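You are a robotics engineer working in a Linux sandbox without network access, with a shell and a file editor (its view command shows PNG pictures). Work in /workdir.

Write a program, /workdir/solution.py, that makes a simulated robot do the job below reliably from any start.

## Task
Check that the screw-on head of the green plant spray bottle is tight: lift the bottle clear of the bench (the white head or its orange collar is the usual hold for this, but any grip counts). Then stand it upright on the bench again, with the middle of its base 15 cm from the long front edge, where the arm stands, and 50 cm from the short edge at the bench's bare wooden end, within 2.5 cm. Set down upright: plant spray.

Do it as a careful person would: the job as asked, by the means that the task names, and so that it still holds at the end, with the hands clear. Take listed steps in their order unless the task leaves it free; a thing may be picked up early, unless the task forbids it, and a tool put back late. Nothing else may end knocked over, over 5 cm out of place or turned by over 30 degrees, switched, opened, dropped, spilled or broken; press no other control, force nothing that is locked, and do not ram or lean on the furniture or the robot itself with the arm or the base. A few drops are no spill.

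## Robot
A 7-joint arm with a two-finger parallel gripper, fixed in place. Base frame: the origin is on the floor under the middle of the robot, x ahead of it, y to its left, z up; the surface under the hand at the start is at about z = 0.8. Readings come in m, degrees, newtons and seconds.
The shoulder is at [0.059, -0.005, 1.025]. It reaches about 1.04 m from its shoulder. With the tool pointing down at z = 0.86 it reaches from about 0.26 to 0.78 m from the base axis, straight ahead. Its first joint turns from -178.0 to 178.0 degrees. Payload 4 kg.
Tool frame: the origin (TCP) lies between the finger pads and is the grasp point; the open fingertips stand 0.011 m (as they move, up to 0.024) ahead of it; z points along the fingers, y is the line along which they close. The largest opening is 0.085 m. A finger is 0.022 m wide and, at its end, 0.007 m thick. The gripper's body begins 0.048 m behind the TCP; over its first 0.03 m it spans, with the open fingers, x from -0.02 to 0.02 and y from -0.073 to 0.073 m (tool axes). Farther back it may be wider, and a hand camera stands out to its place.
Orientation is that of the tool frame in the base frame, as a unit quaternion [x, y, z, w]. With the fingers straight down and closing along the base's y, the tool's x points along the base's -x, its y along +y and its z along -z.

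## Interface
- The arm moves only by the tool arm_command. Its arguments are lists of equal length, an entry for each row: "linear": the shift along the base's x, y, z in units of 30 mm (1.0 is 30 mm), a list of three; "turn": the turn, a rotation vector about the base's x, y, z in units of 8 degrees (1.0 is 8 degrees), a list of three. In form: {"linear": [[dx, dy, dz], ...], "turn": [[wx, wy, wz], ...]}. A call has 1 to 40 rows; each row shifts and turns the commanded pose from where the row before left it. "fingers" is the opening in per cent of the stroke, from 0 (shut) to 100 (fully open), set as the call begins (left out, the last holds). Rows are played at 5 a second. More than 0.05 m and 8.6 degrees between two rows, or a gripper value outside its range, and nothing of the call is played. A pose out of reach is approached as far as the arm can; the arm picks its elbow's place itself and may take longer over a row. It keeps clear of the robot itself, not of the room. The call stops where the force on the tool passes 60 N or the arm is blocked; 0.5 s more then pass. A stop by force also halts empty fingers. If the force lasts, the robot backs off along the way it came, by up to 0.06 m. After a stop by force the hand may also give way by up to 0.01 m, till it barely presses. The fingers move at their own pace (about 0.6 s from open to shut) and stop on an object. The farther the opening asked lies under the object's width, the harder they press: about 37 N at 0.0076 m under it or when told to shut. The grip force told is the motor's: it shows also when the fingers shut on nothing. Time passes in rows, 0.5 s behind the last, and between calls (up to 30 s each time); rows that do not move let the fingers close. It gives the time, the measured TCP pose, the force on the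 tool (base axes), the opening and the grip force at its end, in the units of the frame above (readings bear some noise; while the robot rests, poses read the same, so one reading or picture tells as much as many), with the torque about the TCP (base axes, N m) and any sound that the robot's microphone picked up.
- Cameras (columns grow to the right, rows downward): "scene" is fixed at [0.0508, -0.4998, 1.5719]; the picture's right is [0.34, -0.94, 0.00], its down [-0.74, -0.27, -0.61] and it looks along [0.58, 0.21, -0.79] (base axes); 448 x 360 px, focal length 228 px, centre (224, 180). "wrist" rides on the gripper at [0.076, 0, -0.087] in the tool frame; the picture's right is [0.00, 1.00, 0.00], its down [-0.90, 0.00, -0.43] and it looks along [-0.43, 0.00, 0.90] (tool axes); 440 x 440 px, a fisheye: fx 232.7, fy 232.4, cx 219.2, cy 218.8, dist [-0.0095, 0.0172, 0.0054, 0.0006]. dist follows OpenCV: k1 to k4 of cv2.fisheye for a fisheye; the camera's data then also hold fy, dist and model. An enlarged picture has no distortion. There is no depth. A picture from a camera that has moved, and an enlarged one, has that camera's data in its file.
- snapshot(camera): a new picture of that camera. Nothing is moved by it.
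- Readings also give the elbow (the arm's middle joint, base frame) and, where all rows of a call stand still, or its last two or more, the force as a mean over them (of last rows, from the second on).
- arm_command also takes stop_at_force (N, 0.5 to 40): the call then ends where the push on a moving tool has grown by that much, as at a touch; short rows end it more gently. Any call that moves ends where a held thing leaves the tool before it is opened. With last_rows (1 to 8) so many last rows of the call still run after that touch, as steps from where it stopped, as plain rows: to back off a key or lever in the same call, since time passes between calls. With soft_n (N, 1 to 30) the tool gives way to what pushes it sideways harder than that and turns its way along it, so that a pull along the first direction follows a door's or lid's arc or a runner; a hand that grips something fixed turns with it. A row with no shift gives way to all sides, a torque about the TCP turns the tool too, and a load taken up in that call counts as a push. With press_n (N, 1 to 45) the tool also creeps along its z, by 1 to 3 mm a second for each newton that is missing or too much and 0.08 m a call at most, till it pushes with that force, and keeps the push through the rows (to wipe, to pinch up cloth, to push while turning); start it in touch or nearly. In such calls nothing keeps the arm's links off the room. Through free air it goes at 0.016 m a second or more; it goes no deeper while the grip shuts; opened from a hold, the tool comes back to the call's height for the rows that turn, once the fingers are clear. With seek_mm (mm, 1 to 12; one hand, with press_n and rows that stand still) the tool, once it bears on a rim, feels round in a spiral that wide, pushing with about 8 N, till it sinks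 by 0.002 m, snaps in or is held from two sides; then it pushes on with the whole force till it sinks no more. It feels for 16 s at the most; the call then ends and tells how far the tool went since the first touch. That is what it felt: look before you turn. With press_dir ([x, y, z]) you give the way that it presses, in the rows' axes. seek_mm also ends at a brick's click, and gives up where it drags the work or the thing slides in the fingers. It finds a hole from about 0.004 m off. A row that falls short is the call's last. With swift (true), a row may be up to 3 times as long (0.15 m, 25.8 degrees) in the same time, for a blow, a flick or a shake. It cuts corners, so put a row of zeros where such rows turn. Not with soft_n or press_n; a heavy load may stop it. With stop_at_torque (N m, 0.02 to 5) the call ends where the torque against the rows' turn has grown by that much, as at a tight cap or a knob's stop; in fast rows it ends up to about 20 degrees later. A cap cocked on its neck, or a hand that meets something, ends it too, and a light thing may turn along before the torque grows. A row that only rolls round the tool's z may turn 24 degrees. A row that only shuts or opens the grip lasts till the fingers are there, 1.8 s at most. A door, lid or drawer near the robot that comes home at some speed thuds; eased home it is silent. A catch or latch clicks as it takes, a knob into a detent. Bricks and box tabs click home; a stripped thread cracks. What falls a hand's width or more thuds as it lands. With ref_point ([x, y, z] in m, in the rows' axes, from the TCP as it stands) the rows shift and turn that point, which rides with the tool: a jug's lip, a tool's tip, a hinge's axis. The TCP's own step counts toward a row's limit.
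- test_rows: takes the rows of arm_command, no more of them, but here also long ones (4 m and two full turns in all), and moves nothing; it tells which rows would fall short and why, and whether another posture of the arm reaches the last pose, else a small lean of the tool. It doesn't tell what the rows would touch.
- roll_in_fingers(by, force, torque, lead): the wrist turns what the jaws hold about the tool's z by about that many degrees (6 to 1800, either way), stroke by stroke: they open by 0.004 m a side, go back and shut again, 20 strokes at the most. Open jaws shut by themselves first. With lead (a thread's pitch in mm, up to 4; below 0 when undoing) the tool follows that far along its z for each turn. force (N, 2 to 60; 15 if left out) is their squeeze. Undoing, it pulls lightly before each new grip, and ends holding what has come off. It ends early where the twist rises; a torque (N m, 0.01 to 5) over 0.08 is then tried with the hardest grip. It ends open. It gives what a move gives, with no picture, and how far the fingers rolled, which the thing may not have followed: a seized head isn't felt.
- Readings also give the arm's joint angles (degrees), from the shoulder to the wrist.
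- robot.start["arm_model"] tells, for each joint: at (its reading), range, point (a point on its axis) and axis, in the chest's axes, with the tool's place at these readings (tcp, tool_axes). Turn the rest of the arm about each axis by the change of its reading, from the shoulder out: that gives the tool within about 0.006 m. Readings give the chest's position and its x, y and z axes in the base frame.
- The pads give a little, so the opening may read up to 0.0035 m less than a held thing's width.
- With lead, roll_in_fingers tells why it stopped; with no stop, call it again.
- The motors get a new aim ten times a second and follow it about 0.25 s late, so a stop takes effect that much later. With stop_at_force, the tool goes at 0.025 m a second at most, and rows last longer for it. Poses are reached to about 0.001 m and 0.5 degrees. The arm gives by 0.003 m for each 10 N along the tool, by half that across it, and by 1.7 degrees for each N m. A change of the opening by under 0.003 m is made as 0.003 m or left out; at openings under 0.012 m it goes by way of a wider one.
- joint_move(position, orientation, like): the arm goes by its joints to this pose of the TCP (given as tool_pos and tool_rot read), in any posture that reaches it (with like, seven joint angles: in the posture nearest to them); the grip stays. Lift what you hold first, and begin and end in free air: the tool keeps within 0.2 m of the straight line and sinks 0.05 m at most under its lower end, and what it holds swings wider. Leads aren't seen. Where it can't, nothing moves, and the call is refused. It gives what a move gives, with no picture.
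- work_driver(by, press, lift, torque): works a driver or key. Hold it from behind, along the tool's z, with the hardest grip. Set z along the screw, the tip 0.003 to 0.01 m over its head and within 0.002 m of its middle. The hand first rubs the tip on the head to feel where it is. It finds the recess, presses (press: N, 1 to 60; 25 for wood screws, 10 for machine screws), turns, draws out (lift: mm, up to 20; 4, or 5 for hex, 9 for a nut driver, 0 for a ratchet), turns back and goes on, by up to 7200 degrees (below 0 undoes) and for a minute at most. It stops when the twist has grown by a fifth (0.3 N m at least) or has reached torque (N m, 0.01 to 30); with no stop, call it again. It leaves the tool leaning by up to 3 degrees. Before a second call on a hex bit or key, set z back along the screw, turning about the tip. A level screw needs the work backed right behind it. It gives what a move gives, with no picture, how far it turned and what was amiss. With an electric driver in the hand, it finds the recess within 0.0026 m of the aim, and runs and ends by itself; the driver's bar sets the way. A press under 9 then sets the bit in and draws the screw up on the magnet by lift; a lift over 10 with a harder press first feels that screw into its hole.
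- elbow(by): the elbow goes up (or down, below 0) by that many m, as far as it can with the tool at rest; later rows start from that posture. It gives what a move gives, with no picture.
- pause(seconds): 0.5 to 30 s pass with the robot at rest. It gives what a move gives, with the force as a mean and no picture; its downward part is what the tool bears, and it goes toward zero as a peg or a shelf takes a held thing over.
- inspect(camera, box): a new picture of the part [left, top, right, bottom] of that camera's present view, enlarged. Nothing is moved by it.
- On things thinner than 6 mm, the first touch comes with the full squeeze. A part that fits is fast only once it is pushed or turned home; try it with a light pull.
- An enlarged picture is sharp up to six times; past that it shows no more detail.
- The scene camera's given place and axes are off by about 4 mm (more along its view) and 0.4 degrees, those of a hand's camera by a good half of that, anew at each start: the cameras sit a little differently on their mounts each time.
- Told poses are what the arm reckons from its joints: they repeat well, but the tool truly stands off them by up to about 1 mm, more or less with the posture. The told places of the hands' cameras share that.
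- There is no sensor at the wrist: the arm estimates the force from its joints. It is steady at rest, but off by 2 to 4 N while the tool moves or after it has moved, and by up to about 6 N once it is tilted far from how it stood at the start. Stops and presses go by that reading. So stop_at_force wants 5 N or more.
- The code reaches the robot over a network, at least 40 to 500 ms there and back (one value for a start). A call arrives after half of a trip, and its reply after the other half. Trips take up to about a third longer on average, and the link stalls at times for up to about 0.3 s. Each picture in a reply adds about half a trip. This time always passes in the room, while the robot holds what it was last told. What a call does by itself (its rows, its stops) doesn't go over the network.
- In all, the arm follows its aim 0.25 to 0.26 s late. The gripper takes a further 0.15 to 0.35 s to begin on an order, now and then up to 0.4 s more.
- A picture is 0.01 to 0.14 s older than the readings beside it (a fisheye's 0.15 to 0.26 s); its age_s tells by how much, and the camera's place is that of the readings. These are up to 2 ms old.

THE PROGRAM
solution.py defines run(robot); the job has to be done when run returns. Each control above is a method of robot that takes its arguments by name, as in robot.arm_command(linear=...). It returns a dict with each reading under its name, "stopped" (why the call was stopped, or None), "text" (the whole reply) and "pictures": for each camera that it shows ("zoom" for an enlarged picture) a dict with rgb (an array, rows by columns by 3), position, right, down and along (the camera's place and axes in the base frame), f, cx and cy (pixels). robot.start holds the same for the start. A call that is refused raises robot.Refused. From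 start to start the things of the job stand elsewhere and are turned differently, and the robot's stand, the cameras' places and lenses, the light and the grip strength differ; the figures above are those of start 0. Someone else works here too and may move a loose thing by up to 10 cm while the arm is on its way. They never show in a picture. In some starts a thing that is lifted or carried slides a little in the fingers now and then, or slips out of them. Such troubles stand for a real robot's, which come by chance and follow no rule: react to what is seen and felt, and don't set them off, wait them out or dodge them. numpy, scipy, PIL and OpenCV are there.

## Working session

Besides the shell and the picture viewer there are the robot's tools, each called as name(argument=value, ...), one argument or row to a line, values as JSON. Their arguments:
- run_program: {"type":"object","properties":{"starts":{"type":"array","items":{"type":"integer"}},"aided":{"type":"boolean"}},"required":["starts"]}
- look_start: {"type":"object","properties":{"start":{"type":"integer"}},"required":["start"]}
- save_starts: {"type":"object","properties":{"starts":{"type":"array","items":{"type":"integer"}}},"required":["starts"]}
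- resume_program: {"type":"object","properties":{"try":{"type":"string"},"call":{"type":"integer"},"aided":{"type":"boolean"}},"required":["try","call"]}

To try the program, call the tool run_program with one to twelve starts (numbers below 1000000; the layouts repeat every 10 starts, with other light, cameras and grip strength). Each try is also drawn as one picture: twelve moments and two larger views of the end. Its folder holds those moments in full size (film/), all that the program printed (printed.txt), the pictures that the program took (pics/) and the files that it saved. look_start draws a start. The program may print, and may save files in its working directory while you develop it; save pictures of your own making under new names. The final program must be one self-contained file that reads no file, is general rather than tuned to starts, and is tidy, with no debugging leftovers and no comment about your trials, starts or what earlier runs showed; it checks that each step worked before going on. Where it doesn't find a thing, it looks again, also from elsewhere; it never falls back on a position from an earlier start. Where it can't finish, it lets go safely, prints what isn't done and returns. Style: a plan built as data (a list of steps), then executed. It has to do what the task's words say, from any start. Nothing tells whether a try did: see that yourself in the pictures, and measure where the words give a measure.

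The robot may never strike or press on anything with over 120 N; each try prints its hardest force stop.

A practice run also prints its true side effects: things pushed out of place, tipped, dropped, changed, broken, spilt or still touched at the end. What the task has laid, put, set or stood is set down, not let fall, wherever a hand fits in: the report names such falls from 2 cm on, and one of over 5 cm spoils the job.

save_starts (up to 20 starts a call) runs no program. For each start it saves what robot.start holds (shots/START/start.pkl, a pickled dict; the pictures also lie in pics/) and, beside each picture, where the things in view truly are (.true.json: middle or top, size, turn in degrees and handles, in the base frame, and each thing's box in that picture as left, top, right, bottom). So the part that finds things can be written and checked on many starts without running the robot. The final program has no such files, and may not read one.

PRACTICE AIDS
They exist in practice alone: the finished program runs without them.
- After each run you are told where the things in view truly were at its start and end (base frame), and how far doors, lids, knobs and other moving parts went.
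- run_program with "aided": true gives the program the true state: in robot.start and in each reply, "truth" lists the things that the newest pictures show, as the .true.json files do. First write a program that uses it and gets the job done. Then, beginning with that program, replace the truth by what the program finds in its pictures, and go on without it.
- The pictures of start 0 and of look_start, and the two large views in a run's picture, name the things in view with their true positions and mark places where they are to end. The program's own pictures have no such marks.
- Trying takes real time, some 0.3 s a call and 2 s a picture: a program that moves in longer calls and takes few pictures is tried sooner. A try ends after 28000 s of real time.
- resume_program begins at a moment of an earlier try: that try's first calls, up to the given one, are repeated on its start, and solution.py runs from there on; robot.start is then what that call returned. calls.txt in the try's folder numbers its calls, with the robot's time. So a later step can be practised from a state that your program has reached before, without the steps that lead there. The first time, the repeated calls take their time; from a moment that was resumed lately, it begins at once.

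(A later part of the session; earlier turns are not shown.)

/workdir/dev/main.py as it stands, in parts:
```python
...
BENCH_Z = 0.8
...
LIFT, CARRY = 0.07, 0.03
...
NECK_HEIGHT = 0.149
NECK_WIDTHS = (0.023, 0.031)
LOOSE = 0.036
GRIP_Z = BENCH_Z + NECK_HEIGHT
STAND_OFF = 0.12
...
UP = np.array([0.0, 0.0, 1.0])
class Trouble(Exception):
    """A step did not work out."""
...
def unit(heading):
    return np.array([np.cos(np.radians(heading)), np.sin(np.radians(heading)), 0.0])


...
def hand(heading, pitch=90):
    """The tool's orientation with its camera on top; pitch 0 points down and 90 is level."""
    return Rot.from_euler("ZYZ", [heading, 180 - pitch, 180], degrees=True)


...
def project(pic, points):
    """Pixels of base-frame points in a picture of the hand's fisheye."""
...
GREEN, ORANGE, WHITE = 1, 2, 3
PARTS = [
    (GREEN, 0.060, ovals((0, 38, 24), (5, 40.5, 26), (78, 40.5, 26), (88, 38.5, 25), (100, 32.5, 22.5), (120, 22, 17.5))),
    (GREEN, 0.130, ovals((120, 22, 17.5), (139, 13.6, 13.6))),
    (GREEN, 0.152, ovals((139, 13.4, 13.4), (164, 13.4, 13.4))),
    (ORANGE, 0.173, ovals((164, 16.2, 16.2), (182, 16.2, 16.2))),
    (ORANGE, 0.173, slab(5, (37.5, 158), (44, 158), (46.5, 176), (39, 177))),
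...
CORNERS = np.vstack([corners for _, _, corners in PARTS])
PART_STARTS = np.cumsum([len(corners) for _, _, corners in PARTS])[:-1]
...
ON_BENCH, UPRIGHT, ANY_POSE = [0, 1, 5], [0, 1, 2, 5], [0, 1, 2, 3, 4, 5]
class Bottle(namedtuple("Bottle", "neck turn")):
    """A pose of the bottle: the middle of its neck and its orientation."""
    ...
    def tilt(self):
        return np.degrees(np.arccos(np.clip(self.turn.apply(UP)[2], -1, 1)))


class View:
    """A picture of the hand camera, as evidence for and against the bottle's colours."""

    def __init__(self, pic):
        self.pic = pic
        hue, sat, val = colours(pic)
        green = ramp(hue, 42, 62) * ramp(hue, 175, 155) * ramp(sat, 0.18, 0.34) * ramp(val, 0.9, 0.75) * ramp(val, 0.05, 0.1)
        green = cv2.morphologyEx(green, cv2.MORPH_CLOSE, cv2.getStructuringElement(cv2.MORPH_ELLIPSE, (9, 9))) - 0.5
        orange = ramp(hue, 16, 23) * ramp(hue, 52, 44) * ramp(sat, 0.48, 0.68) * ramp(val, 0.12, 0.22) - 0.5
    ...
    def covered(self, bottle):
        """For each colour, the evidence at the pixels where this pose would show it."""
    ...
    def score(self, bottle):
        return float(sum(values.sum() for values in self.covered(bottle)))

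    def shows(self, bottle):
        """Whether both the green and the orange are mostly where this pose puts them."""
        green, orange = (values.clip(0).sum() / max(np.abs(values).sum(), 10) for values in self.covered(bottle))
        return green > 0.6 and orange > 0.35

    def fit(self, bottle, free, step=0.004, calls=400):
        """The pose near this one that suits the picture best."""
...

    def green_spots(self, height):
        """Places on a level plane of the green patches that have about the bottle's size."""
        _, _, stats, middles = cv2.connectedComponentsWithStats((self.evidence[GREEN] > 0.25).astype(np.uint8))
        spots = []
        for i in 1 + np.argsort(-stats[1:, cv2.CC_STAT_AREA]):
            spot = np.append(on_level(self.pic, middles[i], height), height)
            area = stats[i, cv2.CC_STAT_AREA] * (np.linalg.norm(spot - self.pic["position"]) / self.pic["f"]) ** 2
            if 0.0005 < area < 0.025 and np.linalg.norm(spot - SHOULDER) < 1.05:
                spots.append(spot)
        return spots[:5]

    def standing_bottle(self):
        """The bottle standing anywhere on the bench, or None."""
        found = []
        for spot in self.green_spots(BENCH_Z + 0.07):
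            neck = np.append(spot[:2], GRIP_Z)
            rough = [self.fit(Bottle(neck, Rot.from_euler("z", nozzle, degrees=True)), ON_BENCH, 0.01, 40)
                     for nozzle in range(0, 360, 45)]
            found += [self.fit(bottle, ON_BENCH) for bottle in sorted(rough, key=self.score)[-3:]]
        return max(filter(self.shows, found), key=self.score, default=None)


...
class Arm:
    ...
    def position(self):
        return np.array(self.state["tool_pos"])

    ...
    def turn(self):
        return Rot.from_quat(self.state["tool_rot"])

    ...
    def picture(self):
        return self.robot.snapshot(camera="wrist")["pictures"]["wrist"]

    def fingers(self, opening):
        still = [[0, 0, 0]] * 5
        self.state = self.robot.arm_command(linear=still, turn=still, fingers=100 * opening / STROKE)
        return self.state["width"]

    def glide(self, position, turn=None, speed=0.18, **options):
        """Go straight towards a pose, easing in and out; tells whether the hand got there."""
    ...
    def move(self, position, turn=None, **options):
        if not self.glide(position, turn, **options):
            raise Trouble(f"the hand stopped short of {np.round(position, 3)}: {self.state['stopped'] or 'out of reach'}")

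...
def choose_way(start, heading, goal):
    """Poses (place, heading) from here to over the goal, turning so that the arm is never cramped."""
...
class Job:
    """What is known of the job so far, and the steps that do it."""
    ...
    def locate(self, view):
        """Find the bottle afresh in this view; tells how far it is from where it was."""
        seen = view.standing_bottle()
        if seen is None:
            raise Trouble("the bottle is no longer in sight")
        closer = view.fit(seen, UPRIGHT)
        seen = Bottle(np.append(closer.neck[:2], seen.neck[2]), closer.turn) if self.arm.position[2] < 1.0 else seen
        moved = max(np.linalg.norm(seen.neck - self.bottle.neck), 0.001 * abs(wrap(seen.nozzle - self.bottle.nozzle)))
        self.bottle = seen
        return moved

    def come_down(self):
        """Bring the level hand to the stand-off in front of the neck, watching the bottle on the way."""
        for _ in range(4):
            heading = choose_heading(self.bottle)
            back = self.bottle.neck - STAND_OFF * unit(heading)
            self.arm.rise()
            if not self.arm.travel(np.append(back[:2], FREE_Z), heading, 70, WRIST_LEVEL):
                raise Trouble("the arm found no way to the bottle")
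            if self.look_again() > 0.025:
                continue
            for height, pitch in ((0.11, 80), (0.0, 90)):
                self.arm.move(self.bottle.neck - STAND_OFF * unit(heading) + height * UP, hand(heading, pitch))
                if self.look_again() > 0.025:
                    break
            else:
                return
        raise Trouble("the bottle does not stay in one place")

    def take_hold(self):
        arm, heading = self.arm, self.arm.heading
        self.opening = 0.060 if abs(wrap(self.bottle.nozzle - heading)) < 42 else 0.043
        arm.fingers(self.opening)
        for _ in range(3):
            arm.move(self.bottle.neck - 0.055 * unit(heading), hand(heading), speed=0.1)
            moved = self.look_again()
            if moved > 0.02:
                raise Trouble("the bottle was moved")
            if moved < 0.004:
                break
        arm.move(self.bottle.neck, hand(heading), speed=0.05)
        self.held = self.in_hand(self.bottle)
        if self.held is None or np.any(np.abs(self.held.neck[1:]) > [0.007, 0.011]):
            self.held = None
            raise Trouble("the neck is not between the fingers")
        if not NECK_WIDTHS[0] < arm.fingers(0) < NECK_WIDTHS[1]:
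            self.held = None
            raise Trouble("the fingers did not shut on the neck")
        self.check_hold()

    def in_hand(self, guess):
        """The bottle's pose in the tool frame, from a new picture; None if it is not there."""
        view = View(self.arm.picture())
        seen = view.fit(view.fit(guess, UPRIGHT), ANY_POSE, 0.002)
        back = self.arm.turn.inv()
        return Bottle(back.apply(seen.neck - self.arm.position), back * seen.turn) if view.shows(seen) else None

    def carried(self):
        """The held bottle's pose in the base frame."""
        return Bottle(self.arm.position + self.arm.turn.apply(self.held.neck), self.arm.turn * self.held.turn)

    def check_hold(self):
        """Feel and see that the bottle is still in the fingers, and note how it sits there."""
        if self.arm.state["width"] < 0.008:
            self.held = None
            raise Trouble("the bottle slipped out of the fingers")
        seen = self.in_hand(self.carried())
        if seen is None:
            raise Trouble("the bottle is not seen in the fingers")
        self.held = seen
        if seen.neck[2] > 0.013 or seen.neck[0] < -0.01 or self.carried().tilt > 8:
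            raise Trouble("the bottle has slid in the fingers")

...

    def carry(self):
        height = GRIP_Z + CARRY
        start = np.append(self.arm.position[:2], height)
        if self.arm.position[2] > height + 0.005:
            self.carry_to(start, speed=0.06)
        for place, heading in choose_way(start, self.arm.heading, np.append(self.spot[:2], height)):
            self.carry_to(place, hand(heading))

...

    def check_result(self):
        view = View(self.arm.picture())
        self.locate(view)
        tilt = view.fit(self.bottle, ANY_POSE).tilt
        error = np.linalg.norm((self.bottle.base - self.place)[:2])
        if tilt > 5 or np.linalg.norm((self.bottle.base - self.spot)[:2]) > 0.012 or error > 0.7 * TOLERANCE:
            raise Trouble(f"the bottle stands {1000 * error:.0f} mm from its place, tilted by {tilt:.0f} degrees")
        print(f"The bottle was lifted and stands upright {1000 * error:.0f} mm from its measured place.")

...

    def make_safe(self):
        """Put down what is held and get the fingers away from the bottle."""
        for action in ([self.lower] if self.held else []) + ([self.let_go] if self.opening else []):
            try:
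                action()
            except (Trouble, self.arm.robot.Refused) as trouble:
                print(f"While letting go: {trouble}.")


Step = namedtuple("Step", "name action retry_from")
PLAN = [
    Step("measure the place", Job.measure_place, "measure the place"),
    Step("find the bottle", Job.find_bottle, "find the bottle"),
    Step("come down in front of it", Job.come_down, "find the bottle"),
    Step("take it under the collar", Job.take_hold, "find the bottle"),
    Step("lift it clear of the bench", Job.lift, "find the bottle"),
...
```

```bash
cd /workdir && cat > dev/margins.py <<'E'
import sys,glob,pickle,re,numpy as np
sys.path.insert(0,'/workdir/dev'); from main import *
from multiprocessing import Pool
G={0:(.57,.30),1:(.62,.25),2:(.57,.25),3:(.57,.25),4:(.62,.20),5:(.67,.25),6:(.67,.25),7:(.62,.30),8:(.62,.25),9:(.62,.25)}
def one(d):
    L=pickle.load(open(d+'/log.pkl','rb')); s=int(d.split('start')[1]); out={}
    for e in L[1:]:
        t=e['truth'].get('plant spray')
        if not t or t['tilt']>3: continue
        n=np.array(t['centre'])-0.008*unit(t['yaw']+180)+UP*(NECK_HEIGHT-0.1125)
        v=View(e['pic']); b=v.fit(Bottle(n,Rot.from_euler('z',t['yaw']+180,degrees=True)),UPRIGHT if e['tag'][:4] not in('find','come') else ON_BENCH)
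        g,o=(x.clip(0).sum()/max(np.abs(x).sum(),10) for x in v.covered(b))
        k=e['tag'][:4]; out[k]=np.minimum(out.get(k,[9,9]),[g,o])
    P=[l for l in open(d+'/out.txt') if 'PLACE' in l][-1]; p=np.array([float(x) for x in re.findall(r'[\d.]+',P)])
    return d.split('/')[-1],((p[:2]-G[s%10])*1000).round(0),((p[3:5]-p[:2])*1000).round(0),((n[:2]-G[s%10])*1000).round(0),' '.join(f'{k} {v[0]:.2f}/{v[1]:.2f}' for k,v in out.items())
if __name__=='__main__':
    D=sorted(sum([glob.glob(f'/workdir/runs/{p}_start*') for p in sys.argv[1:]],[]),key=lambda p:int(p.split('start')[1]))
    for r in Pool().map(one,D): print(*r)
E
python3 dev/margins.py 009 010 013
```

```text
009_start20 [-2. -1.] [0. 0.] [-1. -1.] find 0.88/0.76 come 0.84/0.80 take 0.93/0.87 lift 0.97/0.92 carr 0.97/0.92 set  0.97/0.94 chec 0.99/0.89
009_start21 [ 0. -4.] [0. 0.] [ 1. -8.] find 0.84/0.73 come 0.78/0.76 take 0.92/0.92 lift 0.95/0.91 carr 0.94/0.93 set  0.96/0.95 chec 0.97/0.88
009_start22 [ 6. -0.] [0. 0.] [-2. -4.] find 0.83/0.67 come 0.87/0.57 take 0.93/0.94 lift 0.96/0.97 carr 0.96/0.96 set  0.97/0.96 chec 0.92/0.88
009_start23 [-1.  2.] [0. 0.] [-2. -2.] find 0.84/0.81 come 0.78/0.85 take 0.87/0.93 lift 0.96/0.93 carr 0.95/0.93 set  0.97/0.94 chec 0.98/0.88
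010_start24 [-2.  2.] [0. 0.] [-1.  0.] find 0.80/0.68 come 0.74/0.60 take 0.91/0.91 lift 0.95/0.92 carr 0.91/0.92 set  0.95/0.96 chec 0.97/0.89
010_start25 [-0.  2.] [0. 0.] [-2.  1.] find 0.81/0.71 come 0.87/0.52 take 0.94/0.95 lift 0.95/0.96 carr 0.94/0.96 set  0.96/0.96 chec 0.95/0.94
010_start26 [-7.  0.] [0. 0.] [ 0. -8.] find 0.78/0.76 come 0.87/0.45 take 0.93/0.95 lift 0.98/0.97 carr 0.97/0.96 set  0.98/0.94 chec 0.95/0.94
010_start27 [-2. -1.] [0. 0.] [ 0. -4.] find 0.79/0.68 come 0.87/0.55 take 0.94/0.95 lift 0.96/0.96 carr 0.95/0.97 set  0.97/0.96
013_start27 [-2. -1.] [0. 0.] [ 1. -3.] find 0.79/0.68 come 0.87/0.55 take 0.93/0.95 lift 0.96/0.97 carr 0.96/0.96 set  0.97/0.97 let  0.99/0.96 chec 0.95/0.93
010_start28 [-1. -1.] [0. 0.] [ 3. -1.] find 0.83/0.72 come 0.86/0.47 take 0.94/0.94 lift 0.96/0.96 carr 0.94/0.96 set  0.97/0.96 chec 0.94/0.94
010_start29 [-2.  2.] [0. 0.] [-1. -2.] find 0.87/0.71 come 0.98/0.80 take 0.94/0.93 lift 0.97/0.93 carr 0.96/0.93 set  0.96/0.95 chec 0.98/0.88
010_start30 [-4.  2.] [0. 0.] [-2.  1.] find 0.88/0.78 come 0.81/0.88 take 0.94/0.94 lift 0.97/0.95 carr 0.96/0.94 set  0.97/0.95 chec 0.99/0.91
010_start31 [-2.  3.] [0. 0.] [-0.  2.] find 0.85/0.63 come 0.78/0.76 take 0.91/0.92 lift 0.97/0.92 carr 0.96/0.93 set  0.96/0.94 chec 0.98/0.88
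010_start32 [0. 3.] [0. 0.] [-1.  6.] find 0.90/0.59 come 0.88/0.56 take 0.96/0.95 lift 0.97/0.96 carr 0.95/0.96 set  0.96/0.97 chec 0.95/0.92
010_start33 [-7.  0.] [0. 0.] [ 0. -2.] find 0.86/0.84 come 0.79/0.85 take 0.89/0.92 lift 0.98/0.93 carr 0.95/0.92 set  0.96/0.94 chec 0.99/0.87
010_start34 [-2.  1.] [0. 0.] [-2. -3.] find 0.89/0.81 come 0.79/0.86 take 0.94/0.93 lift 0.97/0.94 carr 0.96/0.93 set  0.98/0.96 chec 0.99/0.92
010_start35 [-2. -1.] [0. 0.] [-2. -5.] find 0.82/0.74 come 0.85/0.46 take 0.93/0.93 lift 0.96/0.96 carr 0.95/0.95 set  0.97/0.96 chec 0.95/0.92
013_start36 [-5.  1.] [0. 0.] [-2.  1.] find 0.85/0.79 come 0.89/0.48 take 0.95/0.97 lift 0.97/0.98 carr 0.94/0.98 set  0.96/0.98 let  0.98/0.97 chec 0.97/0.96
013_start37 [-2. 10.] [0. 0.] [ 0. 11.] find 0.80/0.90 come 0.88/0.81 take 0.95/0.97 lift 0.97/0.97 carr 0.96/0.96 set  0.98/0.97 let  0.99/0.96 chec 0.98/0.96
013_start38 [2. 3.] [0. 0.] [-1.  3.] find 0.85/0.86 come 0.85/0.80 take 0.93/0.96 lift 0.98/0.97 carr 0.97/0.97 set  0.98/0.97 let  0.99/0.97 chec 0.95/0.93
013_start39 [-1.  5.] [0. 0.] [0. 8.] find 0.87/0.64 come 0.98/0.75 take 0.95/0.92 lift 0.98/0.93 carr 0.95/0.92 set  0.95/0.93 let  0.98/0.93 chec 0.98/0.88
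013_start40 [-2.  5.] [0. 0.] [-1.  5.] find 0.89/0.78 come 0.80/0.84 take 0.93/0.92 lift 0.97/0.93 carr 0.96/0.93 set  0.98/0.94 let  0.99/0.94 chec 0.99/0.88
013_start41 [-1. -0.] [0. 0.] [ 0. -1.] find 0.85/0.64 come 0.76/0.74 take 0.92/0.91 lift 0.97/0.92 carr 0.95/0.92 set  0.95/0.93 let  0.98/0.93 chec 0.98/0.86
013_start42 [-1.  1.] [0. 0.] [1. 3.] find 0.89/0.62 come 0.88/0.72 take 0.97/0.96 lift 0.98/0.97 carr 0.97/0.97 set  0.97/0.97 let  0.98/0.97 chec 0.98/0.95
013_start43 [-2.  2.] [0. 0.] [-2.  1.] find 0.86/0.74 come 0.79/0.81 take 0.91/0.92 lift 0.98/0.93 carr 0.95/0.93 set  0.96/0.94 let  0.98/0.95 chec 0.99/0.89
013_start44 [ 3. -0.] [0. 0.] [0. 1.] find 0.88/0.78 come 0.79/0.85 take 0.90/0.93 lift 0.98/0.94 carr 0.97/0.93 set  0.97/0.94 let  0.98/0.94 chec 0.98/0.89
013_start45 [-2. -2.] [0. 0.] [-3. -4.] find 0.76/0.53 come 0.85/0.42 take 0.94/0.94 lift 0.96/0.95 carr 0.95/0.95 set  0.96/0.97 let  0.98/0.96 chec 0.96/0.94
013_start47 [1. 1.] [0. 0.] [3. 3.] find 0.69/0.52 come 0.81/0.51 take 0.92/0.94 lift 0.95/0.96 carr 0.94/0.96 set  0.97/0.96 let  0.98/0.96 chec 0.96/0.90
```

```bash
cd /workdir && cat > dev/ov.py <<'E'
import sys,pickle,numpy as np,cv2
sys.path.insert(0,'/workdir/dev'); from main import *
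ims=[]
for a in sys.argv[1:]:
    r,i=a.split(':'); e=pickle.load(open(f'/workdir/runs/{r}/log.pkl','rb'))[int(i)]
    v=View(e['pic']); t=e['truth'].get('plant spray')
    if t:
        n=np.array(t['centre'])-0.008*unit(t['yaw']+180)+UP*(NECK_HEIGHT-0.1125); b=v.fit(Bottle(n,Rot.from_euler('z',t['yaw']+180,degrees=True)),ON_BENCH)
    else: b=v.standing_bottle()
    px=project(v.pic,CORNERS@b.turn.as_matrix().T+b.base); c=px.mean(0).astype(int); h=int(np.ptp(px,axis=0).max()*0.7); S=200/h
    M=np.array([[S,0,200-S*c[0]],[0,S,200-S*c[1]]])
    im=cv2.warpAffine(v.pic['rgb'][:,:,::-1],M,(400,400)); ev=cv2.warpAffine(np.dstack([v.evidence[GREEN]*0+0.5,v.evidence[GREEN]+0.5,v.evidence[ORANGE]/2+0.5]),M,(400,400),flags=0); ev=(ev*255).clip(0,255).astype(np.uint8)
    for p,(col,_,_) in zip(np.split(px,PART_STARTS),PARTS):
        cv2.polylines(ev,[cv2.convexHull((p*S+M[:,2]).astype(np.int32))],True,(255,255,255),1)
    ims.append(np.vstack([im,ev]))
cv2.imwrite('/workdir/mine/sheet.png',np.hstack(ims))
E
python3 dev/ov.py 013_start45:2 013_start45:1 013_start47:1 010_start24:2
cat > dev/false.py <<'E'
import sys,glob,pickle,numpy as np
sys.path.insert(0,'/workdir/dev'); from main import *
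from multiprocessing import Pool
def one(d):
    out=[]
    for i,e in enumerate(pickle.load(open(d+'/log.pkl','rb'))):
        t=e['truth'].get('plant spray')
        if e['tag'][:4] not in('find','come','chec','meas'): continue
        v=View(e['pic'])
        for spot in v.green_spots(BENCH_Z+0.07):
            neck=np.append(spot[:2],GRIP_Z)
            rough=[v.fit(Bottle(neck,Rot.from_euler('z',n,degrees=True)),ON_BENCH,0.01,40) for n in range(0,360,45)]
            for b in [v.fit(b,ON_BENCH) for b in sorted(rough,key=v.score)[-3:]]:
                if t and np.linalg.norm(b.neck[:2]-t['centre'][:2])<0.05 and t['tilt']<3: continue
                g,o=(x.clip(0).sum()/max(np.abs(x).sum(),10) for x in v.covered(b))
                if g>0.45 and o>0.08: out.append((d.split('/')[-1],i,e['tag'][:4],b.neck.round(2),round(g,2),round(o,2),round(v.score(b)),bool(t)))
    return out
if __name__=='__main__':
    D=sorted(sum([glob.glob(f'/workdir/runs/{p}_start*') for p in sys.argv[1:]],[]))
    R=sum(Pool().map(one,D),[]); print(len(R))
    for r in sorted(R,key=lambda r:-r[5])[:15]: print(*r)
E
time python3 dev/false.py 009 010 013
```

```text
0
real	0m16.921s
user	0m32.565s
sys	0m0.567s
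```

View /workdir/mine/sheet.png

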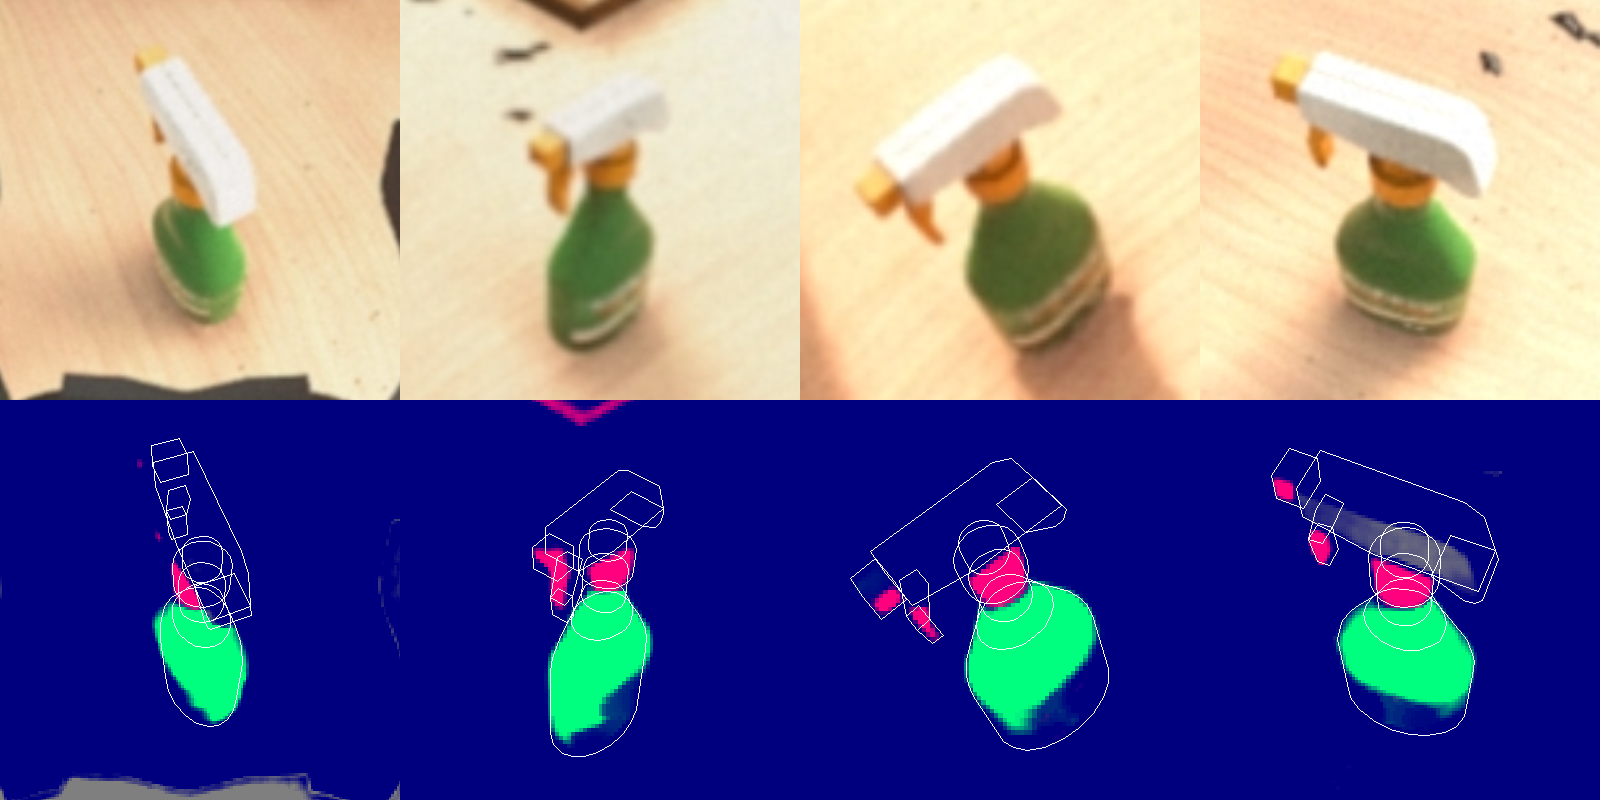

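```bash
cd /workdir && python3 - <<'E'
s=open('dev/main.py').read()
def rep(a,b):
    global s
    assert s.count(a)==1,a
    s=s.replace(a,b)
rep("green > 0.6 and orange > 0.35","green > 0.55 and orange > 0.22")
rep('''        return np.degrees(np.arccos(np.clip(self.turn.apply(UP)[2], -1, 1)))
''','''        return np.degrees(np.arccos(np.clip(self.turn.apply(UP)[2], -1, 1)))

    def stood(self):
        """The pose it takes when set straight down and let go; a slight tilt counts as none."""
        foot = self.base if self.tilt > 4 else self.neck
        return standing(foot, self.nozzle)


def standing(place, nozzle):
    return Bottle(np.append(place[:2], GRIP_Z), Rot.from_euler("z", nozzle, degrees=True))
''')
rep('''            neck = np.append(spot[:2], GRIP_Z)
            rough = [self.fit(Bottle(neck, Rot.from_euler("z", nozzle, degrees=True)), ON_BENCH, 0.01, 40)
                     for nozzle in range(0, 360, 45)]
''','''            rough = [self.fit(standing(spot, nozzle), ON_BENCH, 0.01, 40) for nozzle in range(0, 360, 45)]
''')
rep('''    def green_spots(self, height):''','''    def follow(self, guess):
        """The bottle near this pose, free to lean; None if it is not there."""
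        seen = self.fit(self.fit(guess, UPRIGHT), ANY_POSE, 0.002)
        return seen if self.shows(seen) else None

    def green_spots(self, height):''')
rep('''        closer = view.fit(seen, UPRIGHT)
        seen = Bottle(np.append(closer.neck[:2], seen.neck[2]), closer.turn) if self.arm.position[2] < 1.0 else seen
''','''        if self.arm.position[2] < GRIP_Z + 0.05:
            seen = view.fit(seen, UPRIGHT).stood()
''')
rep('''            for height, pitch in ((0.11, 80), (0.0, 90)):
                self.arm.move(self.bottle.neck - STAND_OFF * unit(heading) + height * UP, hand(heading, pitch))
''','''            for height, pitch, care in ((0.11, 80, {}), (0.0, 90, {"stop_at_force": 12})):
                self.arm.move(self.bottle.neck - STAND_OFF * unit(heading) + height * UP, hand(heading, pitch), **care)
''')
rep('''        view = View(self.arm.picture())
        seen = view.fit(view.fit(guess, UPRIGHT), ANY_POSE, 0.002)
        back = self.arm.turn.inv()
        return Bottle(back.apply(seen.neck - self.arm.position), back * seen.turn) if view.shows(seen) else None
''','''        seen, back = View(self.arm.picture()).follow(guess), self.arm.turn.inv()
        return seen and Bottle(back.apply(seen.neck - self.arm.position), back * seen.turn)
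''')
rep('''        self.held = self.in_hand(self.bottle)
        if self.held is None or np.any(np.abs(self.held.neck[1:]) > [0.007, 0.011]):
            self.held = None
            raise Trouble("the neck is not between the fingers")
        if not NECK_WIDTHS[0] < arm.fingers(0) < NECK_WIDTHS[1]:
            self.held = None
            raise Trouble("the fingers did not shut on the neck")
        self.check_hold()
''','''        between = self.in_hand(self.bottle)
        if between is None or np.any(np.abs(between.neck[1:]) > [0.007, 0.011]):
            raise Trouble("the neck is not between the fingers")
        if not NECK_WIDTHS[0] < arm.fingers(0) < NECK_WIDTHS[1]:
            raise Trouble("the fingers did not shut on the neck")
        self.held = between
        self.check_hold()
''')
rep('''seen.neck[0] < -0.01 or''','''seen.neck[0] < -0.015 or''')
a=s.index('    def carry(self):'); b=s.index('    def check_result(self):')
s=s[:a]+'''    def way_to(self, spot):
        """Poses that take the held bottle from here to over a spot, close above the bench."""
        start, goal = (np.append(place[:2], GRIP_Z + CARRY) for place in (self.arm.position, spot))
        way = [(start, self.arm.heading)] + choose_way(start, self.arm.heading, goal)
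        return [(place, hand(heading)) for place, heading in way]

    def carry(self):
        for place, turn in self.way_to(self.spot):
            self.carry_to(place, turn)

    def air(self):
        """The gap under the held bottle, by the hand's height and by how far it has sunk in the fingers."""
        return self.arm.position[2] - GRIP_Z + min(0.0, self.held.neck[0] + 0.009)

    def lower(self):
        """Lower the held bottle straight down until the bench stops it; tells whether it got there."""
        arm = self.arm
        for _ in range(3):
            if self.air() > 0.016:
                arm.glide(arm.position - (self.air() - 0.012) * UP, speed=0.025, stop_at_force=9)
            rows = int(np.clip(self.air() + 0.008, 0.003, 0.03) / 0.0015)
            arm.state = arm.robot.arm_command(linear=[[0, 0, -0.05]] * rows, turn=[[0, 0, 0]] * rows, stop_at_force=7)
            if self.air() < 0.008:
                return True
        return False

    def set_down(self):
        self.carry_to(self.arm.position + np.append((self.spot - self.carried().stood().base)[:2], 0), speed=0.05)
        if not self.lower():
            raise Trouble("the bottle does not come down to the bench")

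    def stands_free(self):
        """Whether the bottle is seen upright where it was put, and so does not hang on a finger."""
        seen = View(self.arm.picture()).follow(self.bottle)
        return seen is not None and seen.tilt < 4.5 and np.linalg.norm((seen.neck - self.bottle.neck)[:2]) < 0.009

    def let_go(self):
        """Loosen the fingers, drop them clear of the collar, open them and draw straight back."""
        arm, start, back = self.arm, self.arm.position, -unit(self.arm.heading)
        if self.held:
            self.bottle, self.held = self.carried().stood(), None
            arm.fingers(LOOSE)
            for _ in range(2):
                start = start - 0.004 * UP
                arm.glide(start, speed=0.03, stop_at_force=10)
                arm.fingers(self.opening)
                arm.glide(start + 0.02 * back, speed=0.025)
                if self.stands_free():
                    break
        else:
            arm.fingers(self.opening)
        arm.glide(start + 0.05 * back, speed=0.025)
        arm.glide(start + STAND_OFF * back, speed=0.08)
        if np.linalg.norm(arm.position - start) < 0.07:
            raise Trouble("the hand could not draw back")
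        self.opening = None

'''+s[b:]
a=s.index('    def make_safe(self):'); b=s.index('Step = namedtuple')
s=s[:a]+'''    def make_safe(self):
        """Put down what is held, here or else where it was taken, and get the fingers away from it."""
        try:
            if self.held and not self.lower():
                for place, turn in self.way_to(self.bottle.neck):
                    self.arm.glide(place, turn, speed=0.1)
                self.lower()
            if self.opening:
                self.let_go()
        except (Trouble, self.arm.robot.Refused) as trouble:
            print(f"While letting go: {trouble}.")


'''+s[b:]
open('dev/main.py','w').write(s)
E
cat > dev/fault.py <<'E'

# ======== fault injection (development only) ========
_run2 = run
def run(robot):
    rng = np.random.default_rng(int(abs(robot.start['pictures']['wrist']['rgb'].astype(int).sum())))
    mode = MODES[rng.integers(len(MODES))]
    n = {'loc': 0, 'carry': 0}
    def shifted(b):
        d = rng.uniform(0.05, 0.10) * unit(rng.uniform(0, 360)); print('FAULT', mode, 'bottle truly off by', (-d).round(3)); return Bottle(b.neck + d, b.turn)
    if mode.startswith('move'):
        k = int(mode[4]); loc = Job.locate; fb = Job.find_bottle
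        def locate(j, v):
            m = loc(j, v); n['loc'] += 1
            if n['loc'] == k: j.bottle = shifted(j.bottle)
            return m
        def find(j):
            fb(j)
            if k == 0 and n['loc'] == 0: j.bottle = shifted(j.bottle)
        Job.locate = locate
        PLAN[1] = PLAN[1]._replace(action=find)
    if mode.startswith('drop'):
        ct = Job.carry_to; k = int(mode[4])
        def carry_to(j, *a, **kw):
            n['carry'] += 1
            if n['carry'] == k:
                print('FAULT', mode); z = [[0, 0, 0]] * 2
                j.arm.robot.arm_command(linear=z, turn=z, fingers=50); j.arm.fingers(0)
                print('  width after', j.arm.state['width']); j.check_hold()
            ct(j, *a, **kw)
        Job.carry_to = carry_to
    _run2(robot)
E
(cat dev/main.py dev/wrap.py; echo; echo "MODES=['move0','move0','move1','move2','move3','drop3','drop4']"; cat dev/fault.py) > solution.py; python3 -c "import solution"
```

```text
(no output)
```

run_program(
  starts=[50,51,52,53,54,55,56,57,58,59],
  aided=true,
)

```text
start 50: the program ran to its end; ended at 233 s after 95 calls; force stops 0; side effects: spray tipped; spray was dropped, not set down; plant spray was let fall 11 cm into its place; picture: runs/014_start50/film.png
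truly, at the start (base frame, m): plant spray middle [0.586, -0.362, 0.912], turned -90.0 degrees; bench front top [0.545, -0.24, 0.8], turned -90.0 degrees; plant spray trigger middle [0.586, -0.331, 0.98], turned to -0.0 degrees (shut 0.0, open 20.0)
truly, at the end (base frame, m): plant spray middle [0.731, -0.136, 0.822], turned 179.0 degrees; bench front top [0.545, -0.24, 0.8], turned -90.0 degrees
truly, parts that move: plant spray trigger turns from 0 (shut) to 20 (open) degrees: -0 at the start, -0 to -0 on the way, -0 at the end
FAULT drop4
  width after 0.0352
Could not carry it to its place: the bottle has slid in the fingers.
Could not find the bottle: the bottle was not seen standing on the bench.
Could not find the bottle: the bottle was not seen standing on the bench.
Could not find the bottle: the bottle was not seen standing on the bench.
Could not find the bottle: the bottle was not seen standing on the bench.
Could not find the bottle: the bottle was not seen standing on the bench.
Could not find the bottle: the bottle was not seen standing on the bench.
Not done: find the bottle, come down in front of it, take it under the collar, lift it clear of the bench, carry it to its place, set it down, let go, check how it stands, take the hand away.

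start 51: the program ran to its end; ended at 98 s after 48 calls; force stops 0; side effects: none; picture: runs/014_start51/film.png
truly, at the start (base frame, m): plant spray middle [0.549, -0.254, 0.912], turned -90.0 degrees; bench front top [0.595, -0.29, 0.8], turned -90.0 degrees; plant spray trigger middle [0.549, -0.223, 0.98], turned to -0.0 degrees (shut 0.0, open 20.0)
truly, at the end (base frame, m): plant spray middle [0.613, 0.256, 0.912], turned -39.0 degrees; bench front top [0.595, -0.29, 0.8], turned -90.0 degrees; plant spray trigger middle [0.589, 0.275, 0.98], turned to -0.0 degrees (shut 0.0, open 20.0); flat-nose pliers middle [0.602, 0.393, 0.807], turned -90.0 degrees; pliers handle middle [0.635, 0.402, 0.806], turned to 14.0 degrees (shut 0.0, open 14.0)
truly, parts that move: plant spray trigger turns from 0 (shut) to 20 (open) degrees: -0 at the start, -0 to -0 on the way, -0 at the end; pliers handle turns from 0 (shut) to 14 (open) degrees: 14 at the start, 14 to 14 on the way, 14 at the end; red mini drawer slides from 0 (shut) to 88 (open) mm: 0 at the start, 0 to 0 on the way, 0 at the end; blue mini drawer slides from 0 (shut) to 88 (open) mm: -0 at the start, -0 to -0 on the way, -0 at the end; front clamp screw turns from 0 (shut) to 1440 (open) degrees: 0 at the start, 0 to 0 on the way, 0 at the end; green mini drawer slides from 0 (shut) to 88 (open) mm: -0 at the start, -0 to -0 on the way, -0 at the end; pink mini drawer slides from 0 (shut) to 88 (open) mm: -0 at the start, -0 to -0 on the way, -0 at the end; front clamp jaw slides from 0 (shut) to 12 (open) mm: 0 at the start, 0 to 0 on the way, 0 at the end
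FAULT move1 bottle truly off by [-0.057 -0.046 -0.   ]
The bottle was lifted and stands upright 3 mm from its measured place.

start 52: the program ran to its end; ended at 170 s after 53 calls; force stops 0; side effects: none; picture: runs/014_start52/film.png
truly, at the start (base frame, m): plant spray middle [0.468, -0.087, 0.912], turned -90.0 degrees; bench front top [0.545, -0.29, 0.8], turned -90.0 degrees; plant spray trigger middle [0.468, -0.056, 0.98], turned to -0.0 degrees (shut 0.0, open 20.0)
truly, at the end (base frame, m): plant spray middle [0.569, 0.251, 0.912], turned -85.0 degrees; bench front top [0.545, -0.29, 0.8], turned -90.0 degrees; plant spray trigger middle [0.566, 0.281, 0.98], turned to -0.0 degrees (shut 0.0, open 20.0)
truly, parts that move: plant spray trigger turns from 0 (shut) to 20 (open) degrees: -0 at the start, -0 to -0 on the way, -0 at the end; front clamp screw turns from 0 (shut) to 1440 (open) degrees: 0 at the start, 0 to 0 on the way, 0 at the end; pliers handle turns from 0 (shut) to 14 (open) degrees: 14 at the start, 14 to 14 on the way, 14 at the end; front clamp jaw slides from 0 (shut) to 12 (open) mm: 0 at the start, 0 to 0 on the way, 0 at the end; red mini drawer slides from 0 (shut) to 88 (open) mm: 0 at the start, 0 to 0 on the way, 0 at the end; blue mini drawer slides from 0 (shut) to 88 (open) mm: -0 at the start, -0 to -0 on the way, -0 at the end; green mini drawer slides from 0 (shut) to 88 (open) mm: -0 at the start, -0 to -0 on the way, -0 at the end; pink mini drawer slides from 0 (shut) to 88 (open) mm: -0 at the start, -0 to -0 on the way, -0 at the end
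FAULT move0 bottle truly off by [-0.09  -0.014 -0.   ]
Could not come down in front of it: the bottle is no longer in sight.
FAULT move0 bottle truly off by [-0.022 -0.094 -0.   ]
The bottle was lifted and stands upright 2 mm from its measured place.

start 53: the program ran to its end; ended at 101 s after 45 calls; force stops 0; side effects: none; picture: runs/014_start53/film.png
truly, at the start (base frame, m): plant spray middle [0.617, -0.225, 0.912], turned -90.0 degrees; bench front top [0.545, -0.29, 0.8], turned -90.0 degrees
truly, at the end (base frame, m): plant spray middle [0.564, 0.254, 0.912], turned -75.0 degrees; bench front top [0.545, -0.29, 0.8], turned -90.0 degrees; plant spray trigger middle [0.556, 0.283, 0.98], turned to -0.0 degrees (shut 0.0, open 20.0)
truly, parts that move: front clamp screw turns from 0 (shut) to 1440 (open) degrees: 0 at the start, 0 to 0 on the way, 0 at the end; plant spray trigger turns from 0 (shut) to 20 (open) degrees: -0 at the start, -0 to -0 on the way, -0 at the end; red mini drawer slides from 0 (shut) to 88 (open) mm: 0 at the start, 0 to 0 on the way, 0 at the end; blue mini drawer slides from 0 (shut) to 88 (open) mm: -0 at the start, -0 to -0 on the way, -0 at the end; green mini drawer slides from 0 (shut) to 88 (open) mm: -0 at the start, -0 to -0 on the way, -0 at the end; pink mini drawer slides from 0 (shut) to 88 (open) mm: -0 at the start, -0 to -0 on the way, -0 at the end; pliers handle turns from 0 (shut) to 14 (open) degrees: 14 at the start, 14 to 14 on the way, 14 at the end; front clamp jaw slides from 0 (shut) to 12 (open) mm: 0 at the start, 0 to 0 on the way, 0 at the end
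FAULT move0 bottle truly off by [-0.023  0.048 -0.   ]
The bottle was lifted and stands upright 4 mm from its measured place.

start 54: the program ran to its end; ended at 371 s after 127 calls; force stops 0; side effects: none; picture: runs/014_start54/film.png
truly, at the start (base frame, m): plant spray middle [0.632, -0.292, 0.912], turned -90.0 degrees; bench front top [0.595, -0.34, 0.8], turned -90.0 degrees; plant spray trigger middle [0.632, -0.261, 0.98], turned to -0.0 degrees (shut 0.0, open 20.0)
truly, at the end (base frame, m): plant spray middle [0.632, -0.292, 0.912], turned -90.0 degrees; bench front top [0.595, -0.34, 0.8], turned -90.0 degrees; plant spray trigger middle [0.632, -0.261, 0.98], turned to -0.0 degrees (shut 0.0, open 20.0)
truly, parts that move: plant spray trigger turns from 0 (shut) to 20 (open) degrees: -0 at the start, -0 to -0 on the way, -0 at the end; pliers handle turns from 0 (shut) to 14 (open) degrees: 14 at the start, 14 to 14 on the way, 14 at the end
FAULT move0 bottle truly off by [-0.064  0.026 -0.   ]
Could not take it under the collar: the fingers did not shut on the neck.
Could not take it under the collar: the fingers did not shut on the neck.
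Could not take it under the collar: the fingers did not shut on the neck.
Could not take it under the collar: the fingers did not shut on the neck.
Could not take it under the collar: the fingers did not shut on the neck.
Could not take it under the collar: the fingers did not shut on the neck.
Could not take it under the collar: the bottle was moved.
Not done: take it under the collar, lift it clear of the bench, carry it to its place, set it down, let go, check how it stands, take the hand away.

start 55: the program ran to its end; ended at 138 s after 56 calls; force stops 0; side effects: none; picture: runs/014_start55/film.png
truly, at the start (base frame, m): plant spray middle [0.694, -0.131, 0.912], turned -90.0 degrees; bench front top [0.645, -0.29, 0.8], turned -90.0 degrees; plant spray trigger middle [0.694, -0.1, 0.98], turned to -0.0 degrees (shut 0.0, open 20.0)
truly, at the end (base frame, m): plant spray middle [0.674, 0.255, 0.912], turned -91.0 degrees; bench front top [0.645, -0.29, 0.8], turned -90.0 degrees; plant spray trigger middle [0.674, 0.285, 0.98], turned to -0.0 degrees (shut 0.0, open 20.0)
truly, parts that move: plant spray trigger turns from 0 (shut) to 20 (open) degrees: -0 at the start, -0 to -0 on the way, -0 at the end; blue mini drawer slides from 0 (shut) to 88 (open) mm: -0 at the start, -0 to -0 on the way, -0 at the end; red mini drawer slides from 0 (shut) to 88 (open) mm: 0 at the start, 0 to 0 on the way, 0 at the end; green mini drawer slides from 0 (shut) to 88 (open) mm: -0 at the start, -0 to -0 on the way, -0 at the end; pink mini drawer slides from 0 (shut) to 88 (open) mm: -0 at the start, -0 to -0 on the way, -0 at the end; front clamp screw turns from 0 (shut) to 1440 (open) degrees: 0 at the start, 0 to 0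 on the way, 0 at the end; front clamp jaw slides from 0 (shut) to 12 (open) mm: 0 at the start, 0 to 0 on the way, 0 at the end; pliers handle turns from 0 (shut) to 14 (open) degrees: 14 at the start, 14 to 14 on the way, 14 at the end
FAULT move3 bottle truly off by [-0.034 -0.055 -0.   ]
Could not take it under the collar: the bottle was moved.
The bottle was lifted and stands upright 6 mm from its measured place.

start 56: the program ran to its end; ended at 87 s after 43 calls; force stops 0; side effects: none; picture: runs/014_start56/film.png
truly, at the start (base frame, m): plant spray middle [0.711, -0.083, 0.912], turned -90.0 degrees; bench front top [0.645, -0.29, 0.8], turned -90.0 degrees; plant spray trigger middle [0.711, -0.052, 0.98], turned to -0.0 degrees (shut 0.0, open 20.0)
truly, at the end (base frame, m): plant spray middle [0.67, 0.261, 0.912], turned -90.0 degrees; bench front top [0.645, -0.29, 0.8], turned -90.0 degrees; plant spray trigger middle [0.671, 0.291, 0.98], turned to -0.0 degrees (shut 0.0, open 20.0); flat-nose pliers middle [0.652, 0.401, 0.807], turned -90.0 degrees; pliers handle middle [0.685, 0.41, 0.806], turned to 14.0 degrees (shut 0.0, open 14.0)
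truly, parts that move: plant spray trigger turns from 0 (shut) to 20 (open) degrees: -0 at the start, -0 to -0 on the way, -0 at the end; blue mini drawer slides from 0 (shut) to 88 (open) mm: -0 at the start, -0 to -0 on the way, -0 at the end; red mini drawer slides from 0 (shut) to 88 (open) mm: 0 at the start, 0 to 0 on the way, 0 at the end; green mini drawer slides from 0 (shut) to 88 (open) mm: -0 at the start, -0 to -0 on the way, -0 at the end; pink mini drawer slides from 0 (shut) to 88 (open) mm: -0 at the start, -0 to -0 on the way, -0 at the end; pliers handle turns from 0 (shut) to 14 (open) degrees: 14 at the start, 14 to 14 on the way, 14 at the end; front clamp screw turns from 0 (shut) to 1440 (open) degrees: 0 at the start, 0 to 0 on the way, 0 at the end; front clamp jaw slides from 0 (shut) to 12 (open) mm: 0 at the start, 0 to 0 on the way, 0 at the end
FAULT move0 bottle truly off by [-0.072 -0.042 -0.   ]
The bottle was lifted and stands upright 3 mm from its measured place.

start 57: the program ran to its end; ended at 246 s after 101 calls; force stops 0; side effects: spray tipped; spray on the floor; spray was dropped, not set down; picture: runs/014_start57/film.png
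truly, at the start (base frame, m): plant spray middle [0.691, 0.079, 0.912], turned -90.0 degrees; bench front top [0.595, -0.24, 0.8], turned -90.0 degrees; plant spray trigger middle [0.691, 0.11, 0.98], turned to -0.0 degrees (shut 0.0, open 20.0)
truly, at the end (base frame, m): plant spray middle [0.074, -0.54, 0.022], turned -121.0 degrees; bench front top [0.595, -0.24, 0.8], turned -90.0 degrees
truly, parts that move: plant spray trigger turns from 0 (shut) to 20 (open) degrees: -0 at the start, -0 to -0 on the way, -0 at the end; red mini drawer slides from 0 (shut) to 88 (open) mm: 0 at the start, 0 to 0 on the way, 0 at the end; blue mini drawer slides from 0 (shut) to 88 (open) mm: -0 at the start, -0 to -0 on the way, -0 at the end; green mini drawer slides from 0 (shut) to 88 (open) mm: -0 at the start, -0 to -0 on the way, -0 at the end; pink mini drawer slides from 0 (shut) to 88 (open) mm: -0 at the start, -0 to -0 on the way, -0 at the end; front clamp screw turns from 0 (shut) to 1440 (open) degrees: 0 at the start, 0 to 0 on the way, 0 at the end; front clamp jaw slides from 0 (shut) to 12 (open) mm: 0 at the start, 0 to 0 on the way, 0 at the end; pliers handle turns from 0 (shut) to 14 (open) degrees: 14 at the start, 14 to 14 on the way, 14 at the end
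FAULT drop4
  width after 0.0348
Could not carry it to its place: the bottle is not seen in the fingers.
Could not find the bottle: the bottle was not seen standing on the bench.
Could not find the bottle: the bottle was not seen standing on the bench.
Could not find the bottle: the bottle was not seen standing on the bench.
Could not find the bottle: the bottle was not seen standing on the bench.
Could not find the bottle: the bottle was not seen standing on the bench.
Could not find the bottle: the bottle was not seen standing on the bench.
Not done: find the bottle, come down in front of it, take it under the collar, lift it clear of the bench, carry it to its place, set it down, let go, check how it stands, take the hand away.

start 58: the program ran to its end; ended at 88 s after 46 calls; force stops 0; side effects: none; picture: runs/014_start58/film.png
truly, at the start (base frame, m): plant spray middle [0.638, -0.178, 0.912], turned -90.0 degrees; bench front top [0.595, -0.29, 0.8], turned -90.0 degrees; plant spray trigger middle [0.638, -0.147, 0.98], turned to -0.0 degrees (shut 0.0, open 20.0)
truly, at the end (base frame, m): plant spray middle [0.616, 0.258, 0.912], turned -80.0 degrees; bench front top [0.595, -0.29, 0.8], turned -90.0 degrees; plant spray trigger middle [0.61, 0.288, 0.98], turned to -0.0 degrees (shut 0.0, open 20.0)
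truly, parts that move: plant spray trigger turns from 0 (shut) to 20 (open) degrees: -0 at the start, -0 to -0 on the way, -0 at the end; red mini drawer slides from 0 (shut) to 88 (open) mm: 0 at the start, 0 to 0 on the way, 0 at the end; blue mini drawer slides from 0 (shut) to 88 (open) mm: -0 at the start, -0 to -0 on the way, -0 at the end; green mini drawer slides from 0 (shut) to 88 (open) mm: -0 at the start, -0 to -0 on the way, -0 at the end; pink mini drawer slides from 0 (shut) to 88 (open) mm: -0 at the start, -0 to -0 on the way, -0 at the end; front clamp screw turns from 0 (shut) to 1440 (open) degrees: 0 at the start, 0 to 0 on the way, 0 at the end; pliers handle turns from 0 (shut) to 14 (open) degrees: 14 at the start, 14 to 14 on the way, 14 at the end; front clamp jaw slides from 0 (shut) to 12 (open) mm: 0 at the start, 0 to 0 on the way, 0 at the end
FAULT move1 bottle truly off by [-0.008  0.058 -0.   ]
The bottle was lifted and stands upright 1 mm from its measured place.

start 59: the program ran to its end; ended at 93 s after 45 calls; force stops 0; side effects: none; picture: runs/014_start59/film.png
truly, at the start (base frame, m): plant spray middle [0.495, -0.324, 0.912], turned -90.0 degrees; bench front top [0.595, -0.29, 0.8], turned -90.0 degrees; plant spray trigger middle [0.495, -0.293, 0.98], turned to -0.0 degrees (shut 0.0, open 20.0)
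truly, at the end (base frame, m): plant spray middle [0.617, 0.252, 0.912], turned -41.0 degrees; bench front top [0.595, -0.29, 0.8], turned -90.0 degrees; plant spray trigger middle [0.593, 0.272, 0.98], turned to -0.0 degrees (shut 0.0, open 20.0)
truly, parts that move: plant spray trigger turns from 0 (shut) to 20 (open) degrees: -0 at the start, -0 to -0 on the way, -0 at the end; pliers handle turns from 0 (shut) to 14 (open) degrees: 14 at the start, 14 to 14 on the way, 14 at the end; red mini drawer slides from 0 (shut) to 88 (open) mm: 0 at the start, 0 to 0 on the way, 0 at the end; blue mini drawer slides from 0 (shut) to 88 (open) mm: -0 at the start, -0 to -0 on the way, -0 at the end; green mini drawer slides from 0 (shut) to 88 (open) mm: -0 at the start, -0 to -0 on the way, -0 at the end; pink mini drawer slides from 0 (shut) to 88 (open) mm: -0 at the start, -0 to -0 on the way, -0 at the end; front clamp jaw slides from 0 (shut) to 12 (open) mm: 0 at the start, 0 to 0 on the way, 0 at the end; front clamp screw turns from 0 (shut) to 1440 (open) degrees: 0 at the start, 0 to 0 on the way, 0 at the end
FAULT move0 bottle truly off by [ 0.046  0.043 -0.   ]
The bottle was lifted and stands upright 2 mm from its measured place.
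```

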